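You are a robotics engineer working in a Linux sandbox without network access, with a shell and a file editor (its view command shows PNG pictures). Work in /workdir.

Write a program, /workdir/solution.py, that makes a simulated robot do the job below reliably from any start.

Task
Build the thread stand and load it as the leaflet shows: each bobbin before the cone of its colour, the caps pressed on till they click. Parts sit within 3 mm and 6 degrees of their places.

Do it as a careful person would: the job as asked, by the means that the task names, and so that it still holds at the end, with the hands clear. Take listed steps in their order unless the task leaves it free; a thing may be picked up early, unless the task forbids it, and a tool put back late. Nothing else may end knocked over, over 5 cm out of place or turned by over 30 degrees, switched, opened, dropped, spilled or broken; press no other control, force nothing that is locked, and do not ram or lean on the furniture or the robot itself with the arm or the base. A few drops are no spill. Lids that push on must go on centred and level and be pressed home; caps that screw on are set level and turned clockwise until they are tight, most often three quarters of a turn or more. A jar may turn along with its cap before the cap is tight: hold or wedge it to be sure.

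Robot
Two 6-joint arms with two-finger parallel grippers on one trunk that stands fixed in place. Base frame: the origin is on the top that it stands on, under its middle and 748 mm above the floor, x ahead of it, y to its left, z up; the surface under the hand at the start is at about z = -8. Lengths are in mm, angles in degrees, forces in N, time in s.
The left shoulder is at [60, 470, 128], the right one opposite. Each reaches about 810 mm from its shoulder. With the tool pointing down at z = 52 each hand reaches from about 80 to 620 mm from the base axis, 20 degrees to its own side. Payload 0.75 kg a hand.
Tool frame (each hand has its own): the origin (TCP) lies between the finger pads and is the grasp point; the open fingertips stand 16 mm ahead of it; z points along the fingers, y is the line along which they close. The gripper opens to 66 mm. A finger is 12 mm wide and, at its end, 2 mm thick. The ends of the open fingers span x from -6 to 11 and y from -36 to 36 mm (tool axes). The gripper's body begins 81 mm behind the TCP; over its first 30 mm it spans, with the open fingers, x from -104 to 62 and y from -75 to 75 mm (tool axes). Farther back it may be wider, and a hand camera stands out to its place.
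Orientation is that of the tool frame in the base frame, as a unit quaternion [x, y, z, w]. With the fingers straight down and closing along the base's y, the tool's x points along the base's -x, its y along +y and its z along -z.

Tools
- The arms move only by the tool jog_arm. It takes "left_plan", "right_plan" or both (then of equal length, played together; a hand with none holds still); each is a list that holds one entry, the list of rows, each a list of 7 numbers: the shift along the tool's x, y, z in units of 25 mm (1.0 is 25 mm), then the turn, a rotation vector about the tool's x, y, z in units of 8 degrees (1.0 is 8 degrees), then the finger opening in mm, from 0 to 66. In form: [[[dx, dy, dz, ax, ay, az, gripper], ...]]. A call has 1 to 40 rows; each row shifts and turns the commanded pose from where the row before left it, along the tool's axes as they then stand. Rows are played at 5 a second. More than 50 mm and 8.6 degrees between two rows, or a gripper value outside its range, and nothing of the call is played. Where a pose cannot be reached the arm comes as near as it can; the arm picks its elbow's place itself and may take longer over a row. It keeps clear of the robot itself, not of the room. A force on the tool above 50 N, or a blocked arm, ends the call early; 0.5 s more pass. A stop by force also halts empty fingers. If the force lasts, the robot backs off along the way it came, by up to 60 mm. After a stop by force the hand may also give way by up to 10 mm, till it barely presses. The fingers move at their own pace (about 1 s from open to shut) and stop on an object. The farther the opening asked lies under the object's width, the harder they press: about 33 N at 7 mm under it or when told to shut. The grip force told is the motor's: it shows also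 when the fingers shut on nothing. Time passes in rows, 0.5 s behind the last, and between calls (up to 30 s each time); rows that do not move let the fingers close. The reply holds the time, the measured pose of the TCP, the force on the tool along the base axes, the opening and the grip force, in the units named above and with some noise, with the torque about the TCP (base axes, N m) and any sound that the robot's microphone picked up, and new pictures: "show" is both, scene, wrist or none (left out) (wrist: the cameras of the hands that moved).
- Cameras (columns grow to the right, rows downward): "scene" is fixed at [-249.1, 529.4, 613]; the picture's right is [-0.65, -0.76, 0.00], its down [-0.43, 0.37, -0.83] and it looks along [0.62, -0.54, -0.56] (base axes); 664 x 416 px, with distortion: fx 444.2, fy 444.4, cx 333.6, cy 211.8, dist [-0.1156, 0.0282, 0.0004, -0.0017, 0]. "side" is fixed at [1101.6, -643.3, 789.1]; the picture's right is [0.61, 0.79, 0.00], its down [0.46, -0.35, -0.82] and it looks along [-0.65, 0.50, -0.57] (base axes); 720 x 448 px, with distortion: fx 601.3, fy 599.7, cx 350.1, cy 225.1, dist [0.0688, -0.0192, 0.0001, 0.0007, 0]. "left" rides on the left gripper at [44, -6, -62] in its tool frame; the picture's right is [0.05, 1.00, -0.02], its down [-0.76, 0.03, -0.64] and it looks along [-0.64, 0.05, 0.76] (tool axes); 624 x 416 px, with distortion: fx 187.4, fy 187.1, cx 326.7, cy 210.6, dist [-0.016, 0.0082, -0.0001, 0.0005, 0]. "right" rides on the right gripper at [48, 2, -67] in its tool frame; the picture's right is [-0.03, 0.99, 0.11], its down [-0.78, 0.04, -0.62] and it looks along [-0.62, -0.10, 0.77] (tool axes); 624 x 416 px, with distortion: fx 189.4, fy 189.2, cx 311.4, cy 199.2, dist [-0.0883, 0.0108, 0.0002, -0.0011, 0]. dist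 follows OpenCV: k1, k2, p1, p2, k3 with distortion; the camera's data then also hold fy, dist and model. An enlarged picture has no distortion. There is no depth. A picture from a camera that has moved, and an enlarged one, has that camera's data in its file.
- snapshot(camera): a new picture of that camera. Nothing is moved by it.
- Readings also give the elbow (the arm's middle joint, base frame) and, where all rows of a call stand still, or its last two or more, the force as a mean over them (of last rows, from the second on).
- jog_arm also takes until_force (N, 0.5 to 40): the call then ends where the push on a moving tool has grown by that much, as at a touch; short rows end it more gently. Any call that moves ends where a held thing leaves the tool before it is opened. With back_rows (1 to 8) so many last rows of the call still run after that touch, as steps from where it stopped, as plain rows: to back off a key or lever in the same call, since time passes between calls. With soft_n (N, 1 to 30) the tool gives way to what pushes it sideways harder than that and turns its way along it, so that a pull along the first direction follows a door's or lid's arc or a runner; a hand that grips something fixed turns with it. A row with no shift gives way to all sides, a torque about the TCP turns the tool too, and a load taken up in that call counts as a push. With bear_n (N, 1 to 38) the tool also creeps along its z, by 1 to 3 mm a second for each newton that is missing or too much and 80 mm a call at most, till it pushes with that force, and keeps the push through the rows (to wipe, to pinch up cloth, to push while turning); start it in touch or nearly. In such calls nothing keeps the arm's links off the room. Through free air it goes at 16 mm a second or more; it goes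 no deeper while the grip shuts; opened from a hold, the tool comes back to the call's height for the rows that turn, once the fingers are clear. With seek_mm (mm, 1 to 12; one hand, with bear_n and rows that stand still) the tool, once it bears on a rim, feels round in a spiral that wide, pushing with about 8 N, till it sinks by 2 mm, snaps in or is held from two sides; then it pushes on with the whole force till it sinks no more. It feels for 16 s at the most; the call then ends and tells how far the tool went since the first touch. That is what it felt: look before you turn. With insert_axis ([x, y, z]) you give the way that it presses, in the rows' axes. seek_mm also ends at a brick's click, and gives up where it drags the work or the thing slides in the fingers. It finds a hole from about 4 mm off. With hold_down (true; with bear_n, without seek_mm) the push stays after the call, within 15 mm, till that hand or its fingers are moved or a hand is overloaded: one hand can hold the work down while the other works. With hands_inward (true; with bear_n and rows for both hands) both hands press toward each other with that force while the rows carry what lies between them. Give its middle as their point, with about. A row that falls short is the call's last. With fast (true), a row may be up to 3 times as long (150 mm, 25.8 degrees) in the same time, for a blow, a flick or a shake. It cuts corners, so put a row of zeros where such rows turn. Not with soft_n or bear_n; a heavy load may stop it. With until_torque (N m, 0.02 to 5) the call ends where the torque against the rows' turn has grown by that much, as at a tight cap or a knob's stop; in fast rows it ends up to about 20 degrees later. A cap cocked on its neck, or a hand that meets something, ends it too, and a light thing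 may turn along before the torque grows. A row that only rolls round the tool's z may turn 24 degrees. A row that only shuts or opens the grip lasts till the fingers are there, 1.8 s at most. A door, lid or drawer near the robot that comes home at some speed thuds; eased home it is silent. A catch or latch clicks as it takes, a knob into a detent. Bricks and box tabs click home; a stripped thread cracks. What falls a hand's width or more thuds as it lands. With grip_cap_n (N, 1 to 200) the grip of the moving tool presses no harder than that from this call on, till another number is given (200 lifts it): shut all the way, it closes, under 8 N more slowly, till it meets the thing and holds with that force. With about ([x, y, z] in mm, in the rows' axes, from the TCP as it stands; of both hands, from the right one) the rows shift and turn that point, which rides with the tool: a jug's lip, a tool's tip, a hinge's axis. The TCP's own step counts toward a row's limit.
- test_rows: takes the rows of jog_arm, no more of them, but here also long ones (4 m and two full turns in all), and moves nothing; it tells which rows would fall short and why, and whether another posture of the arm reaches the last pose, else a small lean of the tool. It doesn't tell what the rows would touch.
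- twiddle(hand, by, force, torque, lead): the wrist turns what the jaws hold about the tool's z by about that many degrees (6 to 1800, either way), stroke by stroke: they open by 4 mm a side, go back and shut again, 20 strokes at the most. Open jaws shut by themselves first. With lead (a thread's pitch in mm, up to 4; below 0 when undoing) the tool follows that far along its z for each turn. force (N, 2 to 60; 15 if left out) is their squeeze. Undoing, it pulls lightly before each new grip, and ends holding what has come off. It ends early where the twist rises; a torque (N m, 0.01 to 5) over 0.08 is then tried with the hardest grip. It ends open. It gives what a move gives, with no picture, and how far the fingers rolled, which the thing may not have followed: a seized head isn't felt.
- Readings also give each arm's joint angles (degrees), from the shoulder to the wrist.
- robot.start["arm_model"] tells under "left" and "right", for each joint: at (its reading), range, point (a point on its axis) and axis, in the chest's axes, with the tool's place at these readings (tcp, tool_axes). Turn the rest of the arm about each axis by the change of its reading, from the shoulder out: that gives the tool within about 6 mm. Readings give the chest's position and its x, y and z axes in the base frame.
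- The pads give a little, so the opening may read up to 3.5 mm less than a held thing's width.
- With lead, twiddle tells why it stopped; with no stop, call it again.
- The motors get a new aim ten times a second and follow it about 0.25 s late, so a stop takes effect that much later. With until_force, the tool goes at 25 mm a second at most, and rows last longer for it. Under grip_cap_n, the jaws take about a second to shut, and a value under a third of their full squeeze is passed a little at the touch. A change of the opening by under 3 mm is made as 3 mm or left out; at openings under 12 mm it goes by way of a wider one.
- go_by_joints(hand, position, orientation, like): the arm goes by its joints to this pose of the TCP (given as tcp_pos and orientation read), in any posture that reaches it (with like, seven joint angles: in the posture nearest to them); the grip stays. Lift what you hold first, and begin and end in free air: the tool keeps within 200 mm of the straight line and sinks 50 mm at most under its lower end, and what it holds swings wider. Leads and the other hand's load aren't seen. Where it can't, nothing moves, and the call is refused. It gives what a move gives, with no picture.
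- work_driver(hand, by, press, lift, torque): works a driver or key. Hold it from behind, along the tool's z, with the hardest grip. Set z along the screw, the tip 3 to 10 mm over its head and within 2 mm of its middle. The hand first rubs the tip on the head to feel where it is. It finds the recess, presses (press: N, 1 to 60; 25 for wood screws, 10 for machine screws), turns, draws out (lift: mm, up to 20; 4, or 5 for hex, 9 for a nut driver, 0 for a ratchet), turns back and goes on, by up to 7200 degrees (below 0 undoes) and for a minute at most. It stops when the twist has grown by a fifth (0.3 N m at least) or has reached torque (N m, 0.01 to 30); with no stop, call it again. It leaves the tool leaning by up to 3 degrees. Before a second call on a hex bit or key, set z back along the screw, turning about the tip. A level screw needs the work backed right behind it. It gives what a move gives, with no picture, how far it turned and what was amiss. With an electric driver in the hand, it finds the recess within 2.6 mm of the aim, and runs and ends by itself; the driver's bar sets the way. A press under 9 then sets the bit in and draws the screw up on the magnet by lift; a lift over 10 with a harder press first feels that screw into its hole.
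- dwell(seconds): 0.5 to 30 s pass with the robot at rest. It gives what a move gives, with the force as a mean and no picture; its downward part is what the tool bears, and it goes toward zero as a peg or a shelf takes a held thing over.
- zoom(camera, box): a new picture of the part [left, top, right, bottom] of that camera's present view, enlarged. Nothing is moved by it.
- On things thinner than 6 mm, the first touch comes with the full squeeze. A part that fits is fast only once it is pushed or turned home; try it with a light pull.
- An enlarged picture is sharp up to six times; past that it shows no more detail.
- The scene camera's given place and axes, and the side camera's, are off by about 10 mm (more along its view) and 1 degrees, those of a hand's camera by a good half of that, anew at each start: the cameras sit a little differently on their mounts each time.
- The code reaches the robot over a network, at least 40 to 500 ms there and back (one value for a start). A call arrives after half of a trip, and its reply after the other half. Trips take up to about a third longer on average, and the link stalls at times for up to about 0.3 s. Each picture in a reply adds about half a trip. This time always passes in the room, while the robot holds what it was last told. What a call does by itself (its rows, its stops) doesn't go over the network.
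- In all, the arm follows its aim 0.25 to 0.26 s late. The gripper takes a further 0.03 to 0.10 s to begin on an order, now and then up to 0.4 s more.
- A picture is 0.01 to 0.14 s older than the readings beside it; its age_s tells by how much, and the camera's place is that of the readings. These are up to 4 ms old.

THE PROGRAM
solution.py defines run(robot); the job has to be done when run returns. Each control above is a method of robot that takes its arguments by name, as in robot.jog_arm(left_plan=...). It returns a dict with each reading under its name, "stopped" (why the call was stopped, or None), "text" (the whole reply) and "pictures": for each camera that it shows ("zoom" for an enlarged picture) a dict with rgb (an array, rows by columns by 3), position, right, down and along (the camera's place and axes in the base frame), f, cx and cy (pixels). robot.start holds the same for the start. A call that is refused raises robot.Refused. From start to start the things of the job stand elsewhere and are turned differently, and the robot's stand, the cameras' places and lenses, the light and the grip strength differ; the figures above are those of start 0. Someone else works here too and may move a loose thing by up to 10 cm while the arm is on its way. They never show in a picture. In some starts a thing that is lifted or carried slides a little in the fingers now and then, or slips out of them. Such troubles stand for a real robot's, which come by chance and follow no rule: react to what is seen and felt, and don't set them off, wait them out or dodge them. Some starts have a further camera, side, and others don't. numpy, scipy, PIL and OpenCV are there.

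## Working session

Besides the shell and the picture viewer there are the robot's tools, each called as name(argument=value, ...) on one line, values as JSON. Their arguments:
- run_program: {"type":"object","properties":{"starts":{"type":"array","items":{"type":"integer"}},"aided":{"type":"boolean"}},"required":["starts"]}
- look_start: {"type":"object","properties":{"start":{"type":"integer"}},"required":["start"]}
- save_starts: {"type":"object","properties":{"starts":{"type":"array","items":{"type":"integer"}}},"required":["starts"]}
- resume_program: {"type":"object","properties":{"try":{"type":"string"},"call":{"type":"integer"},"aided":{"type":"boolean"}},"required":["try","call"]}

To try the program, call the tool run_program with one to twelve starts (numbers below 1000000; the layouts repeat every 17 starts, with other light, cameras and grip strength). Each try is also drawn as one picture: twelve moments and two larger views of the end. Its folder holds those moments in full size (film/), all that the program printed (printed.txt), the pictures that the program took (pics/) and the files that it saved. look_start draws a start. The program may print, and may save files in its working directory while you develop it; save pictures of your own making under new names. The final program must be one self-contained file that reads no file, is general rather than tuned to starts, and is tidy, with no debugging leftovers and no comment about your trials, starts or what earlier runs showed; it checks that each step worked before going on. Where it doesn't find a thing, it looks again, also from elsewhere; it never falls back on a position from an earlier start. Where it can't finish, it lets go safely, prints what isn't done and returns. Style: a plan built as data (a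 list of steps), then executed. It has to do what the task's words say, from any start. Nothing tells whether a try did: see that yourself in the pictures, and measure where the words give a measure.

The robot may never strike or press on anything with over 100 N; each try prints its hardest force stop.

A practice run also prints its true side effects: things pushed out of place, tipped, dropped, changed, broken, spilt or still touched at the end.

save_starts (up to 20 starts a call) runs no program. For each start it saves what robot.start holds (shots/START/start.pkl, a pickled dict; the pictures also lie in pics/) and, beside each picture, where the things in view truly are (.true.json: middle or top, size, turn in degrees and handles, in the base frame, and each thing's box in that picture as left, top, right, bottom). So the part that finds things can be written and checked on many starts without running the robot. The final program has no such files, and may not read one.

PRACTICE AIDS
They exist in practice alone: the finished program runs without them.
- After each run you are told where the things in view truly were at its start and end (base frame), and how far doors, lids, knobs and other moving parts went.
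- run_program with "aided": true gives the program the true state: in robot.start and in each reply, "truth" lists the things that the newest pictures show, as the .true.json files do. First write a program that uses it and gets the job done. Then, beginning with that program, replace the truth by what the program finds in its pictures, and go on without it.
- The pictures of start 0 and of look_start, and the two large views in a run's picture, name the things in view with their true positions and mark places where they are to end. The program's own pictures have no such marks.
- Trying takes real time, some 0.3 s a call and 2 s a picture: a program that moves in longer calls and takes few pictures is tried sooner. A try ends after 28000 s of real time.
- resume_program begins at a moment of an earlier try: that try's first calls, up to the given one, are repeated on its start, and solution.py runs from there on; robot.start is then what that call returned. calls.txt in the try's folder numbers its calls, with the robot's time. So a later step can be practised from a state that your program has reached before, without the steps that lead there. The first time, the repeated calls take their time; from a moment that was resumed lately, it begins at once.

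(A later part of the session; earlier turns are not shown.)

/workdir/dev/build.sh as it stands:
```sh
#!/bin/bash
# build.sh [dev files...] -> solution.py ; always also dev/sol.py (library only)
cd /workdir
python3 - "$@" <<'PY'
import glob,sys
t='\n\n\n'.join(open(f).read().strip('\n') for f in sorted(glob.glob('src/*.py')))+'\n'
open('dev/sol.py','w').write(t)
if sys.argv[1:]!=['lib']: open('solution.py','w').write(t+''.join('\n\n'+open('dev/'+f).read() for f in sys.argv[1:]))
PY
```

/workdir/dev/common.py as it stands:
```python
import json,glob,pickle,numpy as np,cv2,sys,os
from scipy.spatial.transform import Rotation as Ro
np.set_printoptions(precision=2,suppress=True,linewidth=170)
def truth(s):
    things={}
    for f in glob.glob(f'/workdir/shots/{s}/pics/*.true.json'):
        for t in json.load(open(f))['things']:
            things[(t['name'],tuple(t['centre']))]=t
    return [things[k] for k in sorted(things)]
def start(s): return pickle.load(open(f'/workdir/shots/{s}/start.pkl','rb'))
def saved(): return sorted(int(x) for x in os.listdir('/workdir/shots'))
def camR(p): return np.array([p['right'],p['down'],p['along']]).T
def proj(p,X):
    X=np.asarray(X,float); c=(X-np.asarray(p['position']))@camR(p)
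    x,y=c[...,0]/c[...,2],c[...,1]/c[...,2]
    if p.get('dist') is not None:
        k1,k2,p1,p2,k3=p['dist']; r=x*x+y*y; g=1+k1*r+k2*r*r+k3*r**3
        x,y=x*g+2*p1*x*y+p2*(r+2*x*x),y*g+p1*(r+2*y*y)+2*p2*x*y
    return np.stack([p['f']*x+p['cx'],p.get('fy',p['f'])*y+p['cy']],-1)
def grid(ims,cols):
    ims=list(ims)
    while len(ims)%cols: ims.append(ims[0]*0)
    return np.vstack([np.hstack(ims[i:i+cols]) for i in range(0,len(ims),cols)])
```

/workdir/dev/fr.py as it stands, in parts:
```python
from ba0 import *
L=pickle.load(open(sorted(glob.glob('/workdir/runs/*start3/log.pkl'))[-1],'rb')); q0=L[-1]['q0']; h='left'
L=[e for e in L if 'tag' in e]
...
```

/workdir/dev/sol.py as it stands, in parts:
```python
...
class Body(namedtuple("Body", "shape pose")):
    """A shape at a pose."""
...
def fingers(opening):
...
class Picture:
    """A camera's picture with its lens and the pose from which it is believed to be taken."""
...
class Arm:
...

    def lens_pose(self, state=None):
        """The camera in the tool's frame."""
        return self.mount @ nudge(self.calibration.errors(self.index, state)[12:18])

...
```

```bash
cd /workdir && cat > dev/lp.py <<'E'
# helpers for logged pictures
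from common import *
import sol
from sol import *
def load(run):
    d=glob.glob(f'/workdir/runs/{run}*')
    return pickle.load(open(sorted(d)[0]+'/log.pkl','rb'))
def pics(L): return [e for e in L if e['kind']=='pic']
def pic(e):
    d=dict(e['data']); d['rgb']=cv2.imdecode(d['rgb'],1)
    p=Picture(d); p.read=p.pose; p.pose=e['pose']; p.joints=e['joints']; p.fingers=Body(fingers(e['opening']),inv(e['lens_pose'])); return p
def bgr(p): return np.ascontiguousarray(np.uint8(np.clip(p.rgb,0,255))[:,:,::-1])
def label(im,t):
    im=np.ascontiguousarray(im); cv2.putText(im,t,(3,14),0,.45,(0,0,0),3);cv2.putText(im,t,(3,14),0,.45,(0,255,255),1); return im
E
cd dev && ./build.sh lib && python3 - <<'E'
from lp import *
L=load('010'); P=pics(L)
print([(e['no'],e['hand'],e['tag']) for e in P]); print(pic(P[0]).size,pic(P[0]).lens)
ims=[label(cv2.resize(bgr(pic(e))[::-1,::-1],(624,416)),f"{e['no']} {e['tag']}") for e in P[12:]]
cv2.imwrite('../view/a.png',grid(ims,3))
E
```

```text
[(0, 'left', 'cal'), (1, 'left', 'cal'), (2, 'left', 'cal'), (3, 'left', 'cal'), (4, 'left', 'cal'), (5, 'left', 'cal'), (6, 'right', 'cal'), (7, 'right', 'cal'), (8, 'right', 'cal'), (9, 'right', 'cal'), (10, 'right', 'cal'), (11, 'right', 'cal'), (12, 'left', 'survey'), (13, 'left', 'survey'), (14, 'left', 'survey'), (15, 'left', 'survey'), (16, 'left', 'leaflet'), (17, 'right', 'survey'), (18, 'right', 'survey'), (19, 'right', 'survey'), (20, 'right', 'survey'), (21, 'right', 'leaflet')]
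[624 414] [[171.4   0.  312.7]
 [  0.  171.4 212.4]
 [  0.    0.    1. ]]
```

View /workdir/view/a.png

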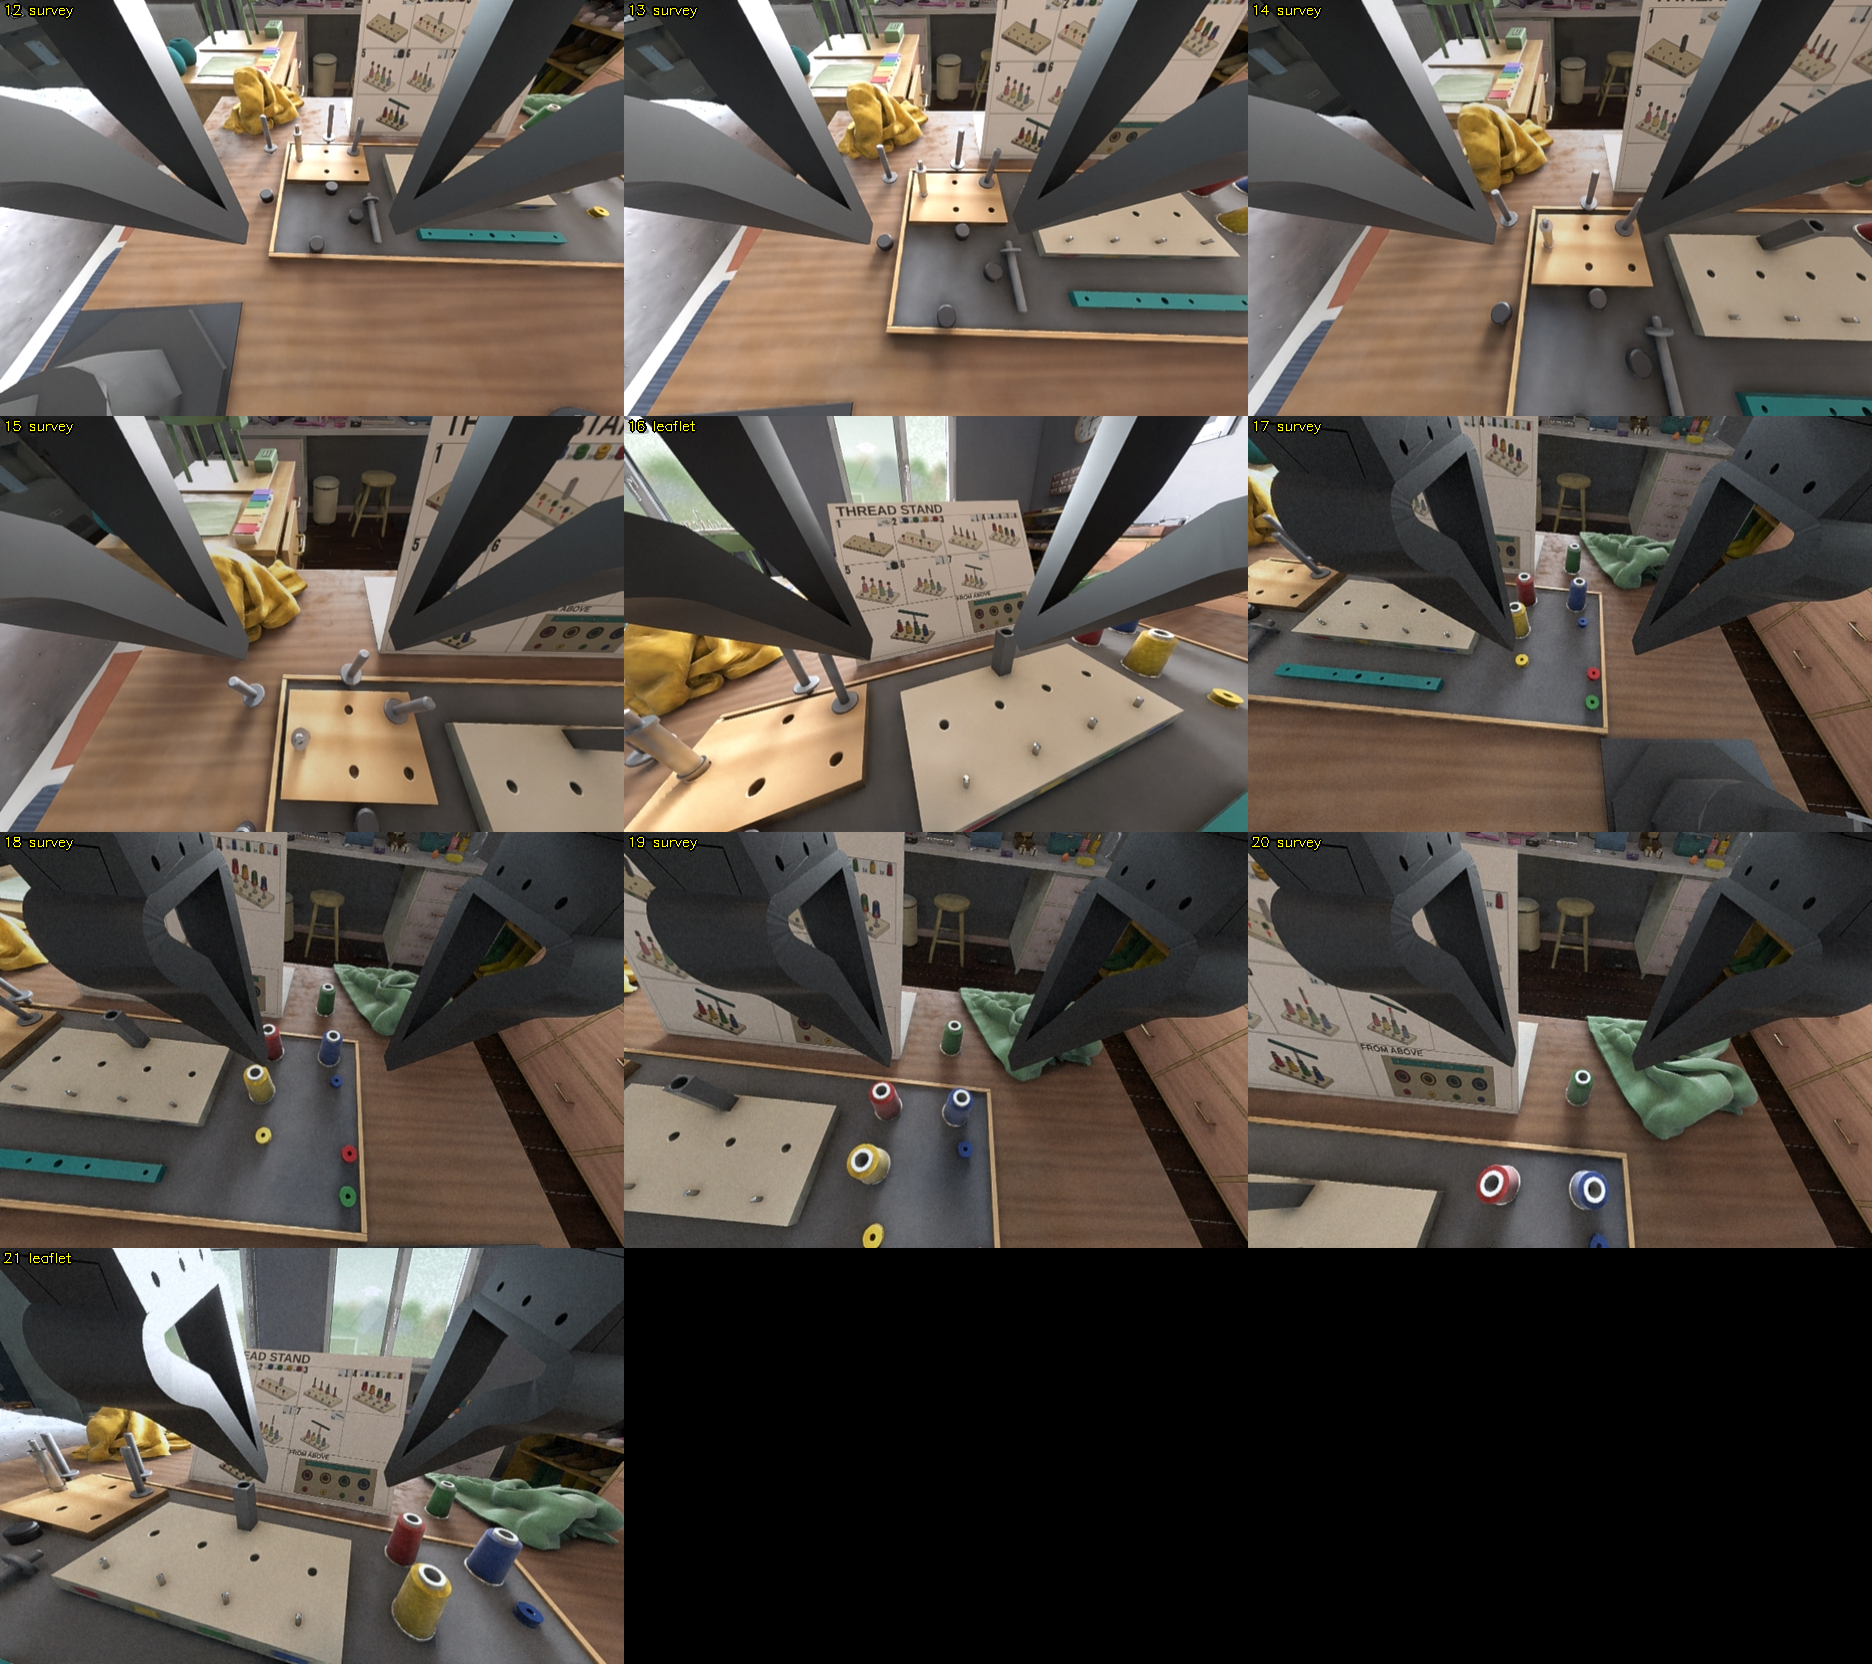

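View /workdir/start0/pics/000_scene.png

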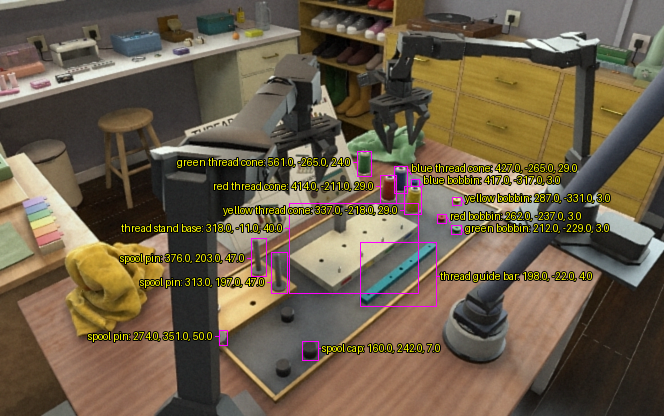

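```bash
cd /workdir/dev && python3 - <<'E'
from lp import *
L=pickle.load(open('../runs/007_start0/log.pkl','rb'))
for i,e in enumerate(L):
    print(i,{k:(v if isinstance(v,(str,int,float)) else type(v).__name__) for k,v in e.items()})
E
cat exp0.py | head -70
```

```text
0 {'kind': 'start', 'r': 'dict'}
1 {'kind': 'move', 'hand': 'left', 'cmd': 'tuple', 'r': 'dict'}
2 {'kind': 'move', 'hand': 'right', 'cmd': 'tuple', 'r': 'dict'}
3 {'kind': 'pic', 'cam': 'left', 'pic': 'dict', 'tag': 'hand', 'box': 'list', 'r': 'dict', 'truth': 'list'}
4 {'kind': 'move', 'hand': 'right', 'cmd': 'tuple', 'r': 'dict'}
5 {'kind': 'pic', 'cam': 'left', 'pic': 'dict', 'tag': 'hand', 'box': 'list', 'r': 'dict', 'truth': 'list'}
6 {'kind': 'move', 'hand': 'right', 'cmd': 'tuple', 'r': 'dict'}
7 {'kind': 'move', 'hand': 'left', 'cmd': 'tuple', 'r': 'dict'}
8 {'kind': 'move', 'hand': 'left', 'cmd': 'tuple', 'r': 'dict'}
9 {'kind': 'pic', 'cam': 'left', 'pic': 'dict', 'tag': 'fing66', 'box': 'NoneType', 'r': 'dict', 'truth': 'list'}
10 {'kind': 'move', 'hand': 'left', 'cmd': 'tuple', 'r': 'dict'}
11 {'kind': 'pic', 'cam': 'left', 'pic': 'dict', 'tag': 'fing40', 'box': 'NoneType', 'r': 'dict', 'truth': 'list'}
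12 {'kind': 'move', 'hand': 'left', 'cmd': 'tuple', 'r': 'dict'}
13 {'kind': 'pic', 'cam': 'left', 'pic': 'dict', 'tag': 'fing20', 'box': 'NoneType', 'r': 'dict', 'truth': 'list'}
14 {'kind': 'move', 'hand': 'left', 'cmd': 'tuple', 'r': 'dict'}
15 {'kind': 'pic', 'cam': 'left', 'pic': 'dict', 'tag': 'fing0', 'box': 'NoneType', 'r': 'dict', 'truth': 'list'}
16 {'kind': 'move', 'hand': 'left', 'cmd': 'tuple', 'r': 'dict'}
17 {'kind': 'move', 'hand': 'left', 'cmd': 'tuple', 'r': 'dict'}
18 {'kind': 'move', 'hand': 'left', 'cmd': 'tuple', 'r': 'dict'}
19 {'kind': 'move', 'hand': 'left', 'cmd': 'tuple', 'r': 'dict'}
20 {'kind': 'move', 'hand': 'left', 'cmd': 'tuple', 'r': 'dict'}
21 {'kind': 'move', 'hand': 'left', 'cmd': 'tuple', 'r': 'dict'}
22 {'kind': 'move', 'hand': 'left', 'cmd': 'tuple', 'r': 'dict'}
23 {'kind': 'move', 'hand': 'left', 'cmd': 'tuple', 'r': 'dict'}
24 {'kind': 'move', 'hand': 'left', 'cmd': 'tuple', 'r': 'dict'}
25 {'kind': 'move', 'hand': 'left', 'cmd': 'tuple', 'r': 'dict'}
26 {'kind': 'move', 'hand': 'left', 'cmd': 'tuple', 'r': 'dict'}
27 {'kind': 'move', 'hand': 'left', 'cmd': 'tuple', 'r': 'dict'}
28 {'kind': 'pic', 'cam': 'right', 'pic': 'dict', 'tag': 'mast', 'box': 'list', 'r': 'dict', 'truth': 'list'}
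29 {'kind': 'move', 'hand': 'left', 'cmd': 'tuple', 'r': 'dict'}
30 {'kind': 'move', 'hand': 'left', 'cmd': 'tuple', 'r': 'dict'}
31 {'kind': 'move', 'hand': 'left', 'cmd': 'tuple', 'r': 'dict'}
32 {'kind': 'move', 'hand': 'left', 'cmd': 'tuple', 'r': 'dict'}
33 {'kind': 'move', 'hand': 'left', 'cmd': 'tuple', 'r': 'dict'}
34 {'kind': 'move', 'hand': 'left', 'cmd': 'tuple', 'r': 'dict'}
35 {'kind': 'move', 'hand': 'left', 'cmd': 'tuple', 'r': 'dict'}
36 {'kind': 'move', 'hand': 'left', 'cmd': 'tuple', 'r': 'dict'}
37 {'kind': 'move', 'hand': 'left', 'cmd': 'tuple', 'r': 'dict'}
38 {'kind': 'move', 'hand': 'left', 'cmd': 'tuple', 'r': 'dict'}
39 {'kind': 'move', 'hand': 'left', 'cmd': 'tuple', 'r': 'dict'}
40 {'kind': 'move', 'hand': 'left', 'cmd': 'tuple', 'r': 'dict'}
41 {'kind': 'move', 'hand': 'left', 'cmd': 'tuple', 'r': 'dict'}
42 {'kind': 'move', 'hand': 'left', 'cmd': 'tuple', 'r': 'dict'}
43 {'kind': 'move', 'hand': 'left', 'cmd': 'tuple', 'r': 'dict'}
44 {'kind': 'move', 'hand': 'left', 'cmd': 'tuple', 'r': 'dict'}
45 {'kind': 'move', 'hand': 'left', 'cmd': 'tuple', 'r': 'dict'}
46 {'kind': 'move', 'hand': 'left', 'cmd': 'tuple', 'r': 'dict'}
47 {'kind': 'move', 'hand': 'left', 'cmd': 'tuple', 'r': 'dict'}
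48 {'kind': 'move', 'hand': 'left', 'cmd': 'tuple', 'r': 'dict'}
49 {'kind': 'move', 'hand': 'left', 'cmd': 'tuple', 'r': 'dict'}
50 {'kind': 'pic', 'cam': 'right', 'pic': 'dict', 'tag': 'pin', 'box': 'list', 'r': 'dict', 'truth': 'list'}
51 {'kind': 'move', 'hand': 'left', 'cmd': 'tuple', 'r': 'dict'}
52 {'kind': 'move', 'hand': 'left', 'cmd': 'tuple', 'r': 'dict'}
53 {'kind': 'move', 'hand': 'left', 'cmd': 'tuple', 'r': 'dict'}
54 {'kind': 'move', 'hand': 'left', 'cmd': 'tuple', 'r': 'dict'}
55 {'kind': 'move', 'hand': 'left', 'cmd': 'tuple', 'r': 'dict'}
56 {'kind': 'move', 'hand': 'left', 'cmd': 'tuple', 'r': 'dict'}
57 {'kind': 'move', 'hand': 'left', 'cmd': 'tuple', 'r': 'dict'}
58 {'kind': 'move', 'hand': 'left', 'cmd': 'tuple', 'r': 'dict'}
59 {'kind': 'move', 'hand': 'left', 'cmd': 'tuple', 'r': 'dict'}
60 {'kind': 'move', 'hand': 'left', 'cmd': 'tuple', 'r': 'dict'}
61 {'kind': 'move', 'hand': 'left', 'cmd': 'tuple', 'r': 'dict'}
62 {'kind': 'move', 'hand': 'left', 'cmd': 'tuple', 'r': 'dict'}
63 {'kind': 'move', 'hand': 'left', 'cmd': 'tuple', 'r': 'dict'}
64 {'kind': 'move', 'hand': 'left', 'cmd': 'tuple', 'r': 'dict'}
65 {'kind': 'move', 'hand': 'left', 'cmd': 'tuple', 'r': 'dict'}
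66 {'kind': 'move', 'hand': 'left', 'cmd': 'tuple', 'r': 'dict'}
67 {'kind': 'move', 'hand': 'left', 'cmd': 'tuple', 'r': 'dict'}
68 {'kind': 'move', 'hand': 'left', 'cmd': 'tuple', 'r': 'dict'}
69 {'kind': 'move', 'hand': 'left', 'cmd': 'tuple', 'r': 'dict'}
70 {'kind': 'move', 'hand': 'left', 'cmd': 'tuple', 'r': 'dict'}
71 {'kind': 'move', 'hand': 'left', 'cmd': 'tuple', 'r': 'dict'}
72 {'kind': 'pic', 'cam': 'right', 'pic': 'dict', 'tag': 'cap', 'box': 'list', 'r': 'dict', 'truth': 'list'}
73 {'kind': 'move', 'hand': 'left', 'cmd': 'tuple', 'r': 'dict'}
74 {'kind': 'move', 'hand': 'left', 'cmd': 'tuple', 'r': 'dict'}
75 {'kind': 'pic', 'cam': 'right', 'pic': 'dict', 'tag': 'cap', 'box': 'list', 'r': 'dict', 'truth': 'list'}
76 {'kind': 'move', 'hand': 'left', 'cmd': 'tuple', 'r': 'dict'}
77 {'kind': 'move', 'hand': 'left', 'cmd': 'tuple', 'r': 'dict'}
78 {'kind': 'move', 'hand': 'left', 'cmd': 'tuple', 'r': 'dict'}
79 {'kind': 'move', 'hand': 'left', 'cmd': 'tuple', 'r': 'dict'}
80 {'kind': 'move', 'hand': 'left', 'cmd': 'tuple', 'r': 'dict'}
81 {'kind': 'move', 'hand': 'left', 'cmd': 'tuple', 'r': 'dict'}
82 {'kind': 'move', 'hand': 'left', 'cmd': 'tuple', 'r': 'dict'}
83 {'kind': 'move', 'hand': 'left', 'cmd': 'tuple', 'r': 'dict'}
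84 {'kind': 'move', 'hand': 'left', 'cmd': 'tuple', 'r': 'dict'}
85 {'kind': 'move', 'hand': 'left', 'cmd': 'tuple', 'r': 'dict'}
86 {'kind': 'move', 'hand': 'left', 'cmd': 'tuple', 'r': 'dict'}
87 {'kind': 'move', 'hand': 'right', 'cmd': 'tuple', 'r': 'dict'}
88 {'kind': 'move', 'hand': 'right', 'cmd': 'tuple', 'r': 'dict'}
89 {'kind': 'move', 'hand': 'right', 'cmd': 'tuple', 'r': 'dict'}
90 {'kind': 'move', 'hand': 'right', 'cmd': 'tuple', 'r': 'dict'}
91 {'kind': 'move', 'hand': 'right', 'cmd': 'tuple', 'r': 'dict'}
92 {'kind': 'move', 'hand': 'right', 'cmd': 'tuple', 'r': 'dict'}
93 {'kind': 'move', 'hand': 'right', 'cmd': 'tuple', 'r': 'dict'}
94 {'kind': 'move', 'hand': 'right', 'cmd': 'tuple', 'r': 'dict'}
95 {'kind': 'move', 'hand': 'right', 'cmd': 'tuple', 'r': 'dict'}
96 {'kind': 'move', 'hand': 'right', 'cmd': 'tuple', 'r': 'dict'}
97 {'kind': 'move', 'hand': 'right', 'cmd': 'tuple', 'r': 'dict'}
98 {'kind': 'pic', 'cam': 'left', 'pic': 'dict', 'tag': 'cone', 'box': 'list', 'r': 'dict', 'truth': 'list'}
99 {'kind': 'move', 'hand': 'right', 'cmd': 'tuple', 'r': 'dict'}
100 {'kind': 'move', 'hand': 'right', 'cmd': 'tuple', 'r': 'dict'}
101 {'kind': 'pic', 'cam': 'left', 'pic': 'dict', 'tag': 'cone', 'box': 'list', 'r': 'dict', 'truth': 'list'}
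102 {'kind': 'move', 'hand': 'right', 'cmd': 'tuple', 'r': 'dict'}
103 {'kind': 'move', 'hand': 'right', 'cmd': 'tuple', 'r': 'dict'}
104 {'kind': 'move', 'hand': 'right', 'cmd': 'tuple', 'r': 'dict'}
105 {'kind': 'move', 'hand': 'right', 'cmd': 'tuple', 'r': 'dict'}
106 {'kind': 'move', 'hand': 'right', 'cmd': 'tuple', 'r': 'dict'}
107 {'kind': 'move', 'hand': 'right', 'cmd': 'tuple', 'r': 'dict'}
108 {'kind': 'move', 'hand': 'right', 'cmd': 'tuple', 'r': 'dict'}
109 {'kind': 'move', 'hand': 'right', 'cmd': 'tuple', 'r': 'dict'}
110 {'kind': 'move', 'hand': 'right', 'cmd': 'tuple', 'r': 'dict'}
111 {'kind': 'move', 'hand': 'right', 'cmd': 'tuple', 'r': 'dict'}
112 {'kind': 'move', 'hand': 'right', 'cmd': 'tuple', 'r': 'dict'}
113 {'kind': 'move', 'hand': 'right', 'cmd': 'tuple', 'r': 'dict'}
114 {'kind': 'move', 'hand': 'right', 'cmd': 'tuple', 'r': 'dict'}
115 {'kind': 'move', 'hand': 'right', 'cmd': 'tuple', 'r': 'dict'}
116 {'kind': 'move', 'hand': 'right', 'cmd': 'tuple', 'r': 'dict'}
117 {'kind': 'move', 'hand': 'right', 'cmd': 'tuple', 'r': 'dict'}
118 {'kind': 'move', 'hand': 'right', 'cmd': 'tuple', 'r': 'dict'}
119 {'kind': 'pic', 'cam': 'left', 'pic': 'dict', 'tag': 'bobbin', 'box': 'list', 'r': 'dict', 'truth': 'list'}
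120 {'kind': 'move', 'hand': 'right', 'cmd': 'tuple', 'r': 'dict'}
121 {'kind': 'move', 'hand': 'right', 'cmd': 'tuple', 'r': 'dict'}
122 {'kind': 'pic', 'cam': 'left', 'pic': 'dict', 'tag': 'bobbin', 'box': 'list', 'r': 'dict', 'truth': 'list'}
123 {'kind': 'move', 'hand': 'right', 'cmd': 'tuple', 'r': 'dict'}
124 {'kind': 'move', 'hand': 'right', 'cmd': 'tuple', 'r': 'dict'}
125 {'kind': 'move', 'hand': 'right', 'cmd': 'tuple', 'r': 'dict'}
126 {'kind': 'move', 'hand': 'right', 'cmd': 'tuple', 'r': 'dict'}
127 {'kind': 'move', 'hand': 'right', 'cmd': 'tuple', 'r': 'dict'}
128 {'kind': 'move', 'hand': 'right', 'cmd': 'tuple', 'r': 'dict'}
129 {'kind': 'move', 'hand': 'right', 'cmd': 'tuple', 'r': 'dict'}
130 {'kind': 'move', 'hand': 'left', 'cmd': 'tuple', 'r': 'dict'}
131 {'kind': 'move', 'hand': 'left', 'cmd': 'tuple', 'r': 'dict'}
132 {'kind': 'pic', 'cam': 'left', 'pic': 'dict', 'tag': 'peg', 'box': 'list', 'r': 'dict', 'truth': 'list'}
133 {'kind': 'move', 'hand': 'left', 'cmd': 'tuple', 'r': 'dict'}
134 {'kind': 'move', 'hand': 'left', 'cmd': 'tuple', 'r': 'dict'}
135 {'kind': 'pic', 'cam': 'left', 'pic': 'dict', 'tag': 'socket', 'box': 'list', 'r': 'dict', 'truth': 'list'}
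136 {'kind': 'move', 'hand': 'left', 'cmd': 'tuple', 'r': 'dict'}
137 {'kind': 'move', 'hand': 'left', 'cmd': 'tuple', 'r': 'dict'}
138 {'kind': 'move', 'hand': 'left', 'cmd': 'tuple', 'r': 'dict'}
139 {'kind': 'move', 'hand': 'left', 'cmd': 'tuple', 'r': 'dict'}
140 {'kind': 'move', 'hand': 'left', 'cmd': 'tuple', 'r': 'dict'}
141 {'kind': 'move', 'hand': 'left', 'cmd': 'tuple', 'r': 'dict'}
142 {'kind': 'move', 'hand': 'left', 'cmd': 'tuple', 'r': 'dict'}
143 {'kind': 'move', 'hand': 'left', 'cmd': 'tuple', 'r': 'dict'}
144 {'kind': 'move', 'hand': 'left', 'cmd': 'tuple', 'r': 'dict'}
145 {'kind': 'move', 'hand': 'left', 'cmd': 'tuple', 'r': 'dict'}
146 {'kind': 'move', 'hand': 'left', 'cmd': 'tuple', 'r': 'dict'}
147 {'kind': 'move', 'hand': 'left', 'cmd': 'tuple', 'r': 'dict'}
148 {'kind': 'move', 'hand': 'left', 'cmd': 'tuple', 'r': 'dict'}
149 {'kind': 'move', 'hand': 'left', 'cmd': 'tuple', 'r': 'dict'}
150 {'kind': 'move', 'hand': 'left', 'cmd': 'tuple', 'r': 'dict'}
151 {'kind': 'move', 'hand': 'left', 'cmd': 'tuple', 'r': 'dict'}
152 {'kind': 'move', 'hand': 'left', 'cmd': 'tuple', 'r': 'dict'}
153 {'kind': 'move', 'hand': 'left', 'cmd': 'tuple', 'r': 'dict'}
154 {'kind': 'move', 'hand': 'left', 'cmd': 'tuple', 'r': 'dict'}
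155 {'kind': 'move', 'hand': 'left', 'cmd': 'tuple', 'r': 'dict'}
156 {'kind': 'move', 'hand': 'left', 'cmd': 'tuple', 'r': 'dict'}
157 {'kind': 'move', 'hand': 'left', 'cmd': 'tuple', 'r': 'dict'}
158 {'kind': 'move', 'hand': 'left', 'cmd': 'tuple', 'r': 'dict'}
159 {'kind': 'move', 'hand': 'left', 'cmd': 'tuple', 'r': 'dict'}
160 {'kind': 'move', 'hand': 'left', 'cmd': 'tuple', 'r': 'dict'}
161 {'kind': 'move', 'hand': 'left', 'cmd': 'tuple', 'r': 'dict'}
162 {'kind': 'move', 'hand': 'left', 'cmd': 'tuple', 'r': 'dict'}
163 {'kind': 'move', 'hand': 'left', 'cmd': 'tuple', 'r': 'dict'}
164 {'kind': 'move', 'hand': 'left', 'cmd': 'tuple', 'r': 'dict'}
165 {'kind': 'move', 'hand': 'left', 'cmd': 'tuple', 'r': 'dict'}
166 {'kind': 'move', 'hand': 'left', 'cmd': 'tuple', 'r': 'dict'}
167 {'kind': 'move', 'hand': 'left', 'cmd': 'tuple', 'r': 'dict'}
168 {'kind': 'move', 'hand': 'left', 'cmd': 'tuple', 'r': 'dict'}
169 {'kind': 'move', 'hand': 'left', 'cmd': 'tuple', 'r': 'dict'}
170 {'kind': 'move', 'hand': 'left', 'cmd': 'tuple', 'r': 'dict'}
171 {'kind': 'move', 'hand': 'left', 'cmd': 'tuple', 'r': 'dict'}
172 {'kind': 'move', 'hand': 'left', 'cmd': 'tuple', 'r': 'dict'}
173 {'kind': 'move', 'hand': 'left', 'cmd': 'tuple', 'r': 'dict'}
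174 {'kind': 'move', 'hand': 'left', 'cmd': 'tuple', 'r': 'dict'}
175 {'kind': 'move', 'hand': 'left', 'cmd': 'tuple', 'r': 'dict'}
176 {'kind': 'move', 'hand': 'left', 'cmd': 'tuple', 'r': 'dict'}
177 {'kind': 'move', 'hand': 'left', 'cmd': 'tuple', 'r': 'dict'}
178 {'kind': 'move', 'hand': 'left', 'cmd': 'tuple', 'r': 'dict'}
179 {'kind': 'move', 'hand': 'left', 'cmd': 'tuple', 'r': 'dict'}
180 {'kind': 'move', 'hand': 'left', 'cmd': 'tuple', 'r': 'dict'}
181 {'kind': 'move', 'hand': 'left', 'cmd': 'tuple', 'r': 'dict'}
182 {'kind': 'move', 'hand': 'left', 'cmd': 'tuple', 'r': 'dict'}
183 {'kind': 'move', 'hand': 'left', 'cmd': 'tuple', 'r': 'dict'}
184 {'kind': 'move', 'hand': 'left', 'cmd': 'tuple', 'r': 'dict'}
185 {'kind': 'move', 'hand': 'left', 'cmd': 'tuple', 'r': 'dict'}
186 {'kind': 'move', 'hand': 'left', 'cmd': 'tuple', 'r': 'dict'}
187 {'kind': 'move', 'hand': 'left', 'cmd': 'tuple', 'r': 'dict'}
import numpy as np, cv2, pickle, time
from scipy.spatial.transform import Rotation as Ro
np.set_printoptions(precision=2,suppress=True,linewidth=170)
def Rz(a): a=np.radians(a); c,s=np.cos(a),np.sin(a); return np.array([[c,-s,0],[s,c,0],[0,0,1]])
def Ry(a): a=np.radians(a); c,s=np.cos(a),np.sin(a); return np.array([[c,0,s],[0,1,0],[-s,0,c]])
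SG={'left':-1,'right':1}
LO=np.array([-175,-104,2,-175,-105,-175.]);HI=np.array([175,70,178,175,126,175.])
def getq(r,h):
    q=np.array(r[h+'_joint angles'])[[0,1,3,4,5,6]]; q[[0,3,5]]*=SG[h]; return q
def fk(h,q):
    A=Rz(q[0]);B=A@Ry(q[1]);C=B@Ry(q[2]);R=C@Rz(q[3])@Ry(q[4])@Rz(q[5])
    return np.array([60,-470*SG[h],127.9])+B@[59.55,0,300]+C[:,2]*300+R[:,2]*199.7,R
def ik(h,p,R):
    w=p-R[:,2]*199.7-[60,-470*SG[h],127.9]; d=np.linalg.norm(w); a=305.85;b=300
    if d>a+b-1: return None
    q0=np.degrees(np.arctan2(w[1],w[0])); g=np.degrees(np.arctan2(np.hypot(w[0],w[1]),w[2]))
    al=np.degrees(np.arccos((a*a+d*d-b*b)/(2*a*d))); be=np.degrees(np.arccos((b*b+d*d-a*a)/(2*b*d)))
    q1=g-al-11.227;q2=g+be-q1
    M=(Rz(q0)@Ry(q1+q2)).T@R
    q=np.array([q0,q1,q2,*np.degrees([np.arctan2(M[1,2],M[0,2]),np.arccos(np.clip(M[2,2],-1,1)),np.arctan2(M[2,1],-M[2,0])])])
    if (q<LO+2).any() or (q>HI-2).any(): return None
    return q
def tool(az,tilt,roll=0): return Rz(az)@Ry(180-tilt)@Rz(roll)
class Bot:
    def __init__(s,robot):
        s.robot=robot;s.r=robot.start;s.g={'left':66,'right':66};s.log=[]
        s.cmd={h:s.pose(h) for h in SG}
    def pose(s,h): return np.array(s.r[h+'_tcp_pos']),Ro.from_quat(s.r[h+'_orientation']).as_matrix()
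    def jog(s,h,rows,**k):
        for i in range(0,len(rows),40):
            s.r=s.robot.jog_arm(**{h+'_plan':[[[float(x) for x in r] for r in rows[i:i+40]]]},**k)
        p,R=s.cmd[h]
        for r in rows: p=p+R@np.array(r[:3])*25; R=R@Ro.from_rotvec(np.radians(8)*np.array(r[3:6])).as_matrix()
        s.cmd[h]=p,R
        ex=[l for l in s.r['text'].split('\n') if not l.startswith(('left_','right_','time','chest')) and 'joints allow' not in l]
        if ex or s.r['stopped']: print('   !!',s.r['stopped'],ex)
        s.log.append(dict(kind='move',hand=h,cmd=s.cmd[h],r={a:b for a,b in s.r.items() if a!='pictures'}))
        return s.r
    def rows(s,h,poses):
        out=[]
        for (p,R),(p2,R2) in zip(poses,poses[1:]):
            out.append([*(R.T@(p2-p)/25),*(Ro.from_matrix(R.T@R2).as_rotvec(degrees=True)/8),s.g[h]])
        return out
    def go(s,h,p,R,meas=False,**k):
        p0,R0=s.pose(h) if meas else s.cmd[h]; q0=ik(h,p0,R0); q1=ik(h,p,R)
        if q0 is None: q0=getq(s.r,h)
        n=2
        while True:
            P=[(p0,R0)]+[fk(h,q0+(q1-q0)*t) for t in np.linspace(0,1,n+1)[1:]]
            rows=np.array(s.rows(h,P))
            if np.linalg.norm(rows[:,:3],axis=1).max()<1.4 and np.linalg.norm(rows[:,3:6],axis=1).max()<1.03: break
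            n+=1
        return s.jog(h,list(rows)+[[0]*6+[s.g[h]]],**k)
    def shift(s,h,d,n=4,**k):
        R=s.pose(h)[1]
        return s.jog(h,[[*(R.T@np.array(d,float)/25/n),0,0,0,s.g[h]]]*n,**k)
    def grip(s,h,g,**k):
        s.g[h]=g; return s.jog(h,[[0]*6+[g]]*2,**k)
    def pic(s,cam,box=None,tag=''):
        z=s.robot.zoom(camera=cam,box=[int(b) for b in box]) if box is not None else s.robot.snapshot(camera=cam)
        p=dict(list(z['pictures'].values())[0])
        s.log.append(dict(kind='pic',cam=cam,pic=p,tag=tag,box=box,r={a:b for a,b in s.r.items() if a!='pictures'},truth=z.get('truth')))
        return p
    def dump(s): pickle.dump(s.log,open('log.pkl','wb'))
def camR(p): return np.array([p['right'],p['down'],p['along']]).T
```

```bash
cd /workdir/dev && python3 - <<'E'
from lp import *
L=pickle.load(open('../runs/007_start0/log.pkl','rb'))
ims=[]
for i in (28,50,72,75,132,135,119,122):
    e=L[i]; p=e['pic']; print(i,e['tag'],p['rgb'].shape,p['f'],np.round(p['position']),np.round(p['along'],2))
    ims.append(label(cv2.resize(p['rgb'][::-1,::-1,::-1],(624,416)),f"{i} {e['tag']}"))
cv2.imwrite('../view/a.png',grid(ims,3))
E
```

```text
28 mast (414, 624, 3) 476.0 [ 226. -173.  146.] [0.08 1.   0.03]
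50 pin (414, 624, 3) 476.8 [ 226. -174.  145.] [0.07 1.   0.03]
72 cap (414, 624, 3) 805.9 [ 228. -177.  142.] [0.07 1.   0.03]
75 cap (414, 624, 3) 963.4 [ 224. -176.  142.] [0.07 1.   0.03]
132 peg (414, 624, 3) 893.4 [233.  65. 127.] [ 0.37 -0.88 -0.3 ]
135 socket (414, 624, 3) 891.9 [270.  50. 172.] [ 0.79 -0.61  0.04]
119 bobbin (414, 624, 3) 842.2 [226. 166. 186.] [ 0.04 -0.99  0.12]
122 bobbin (414, 624, 3) 960.8 [226. 166. 186.] [ 0.04 -0.99  0.12]
```

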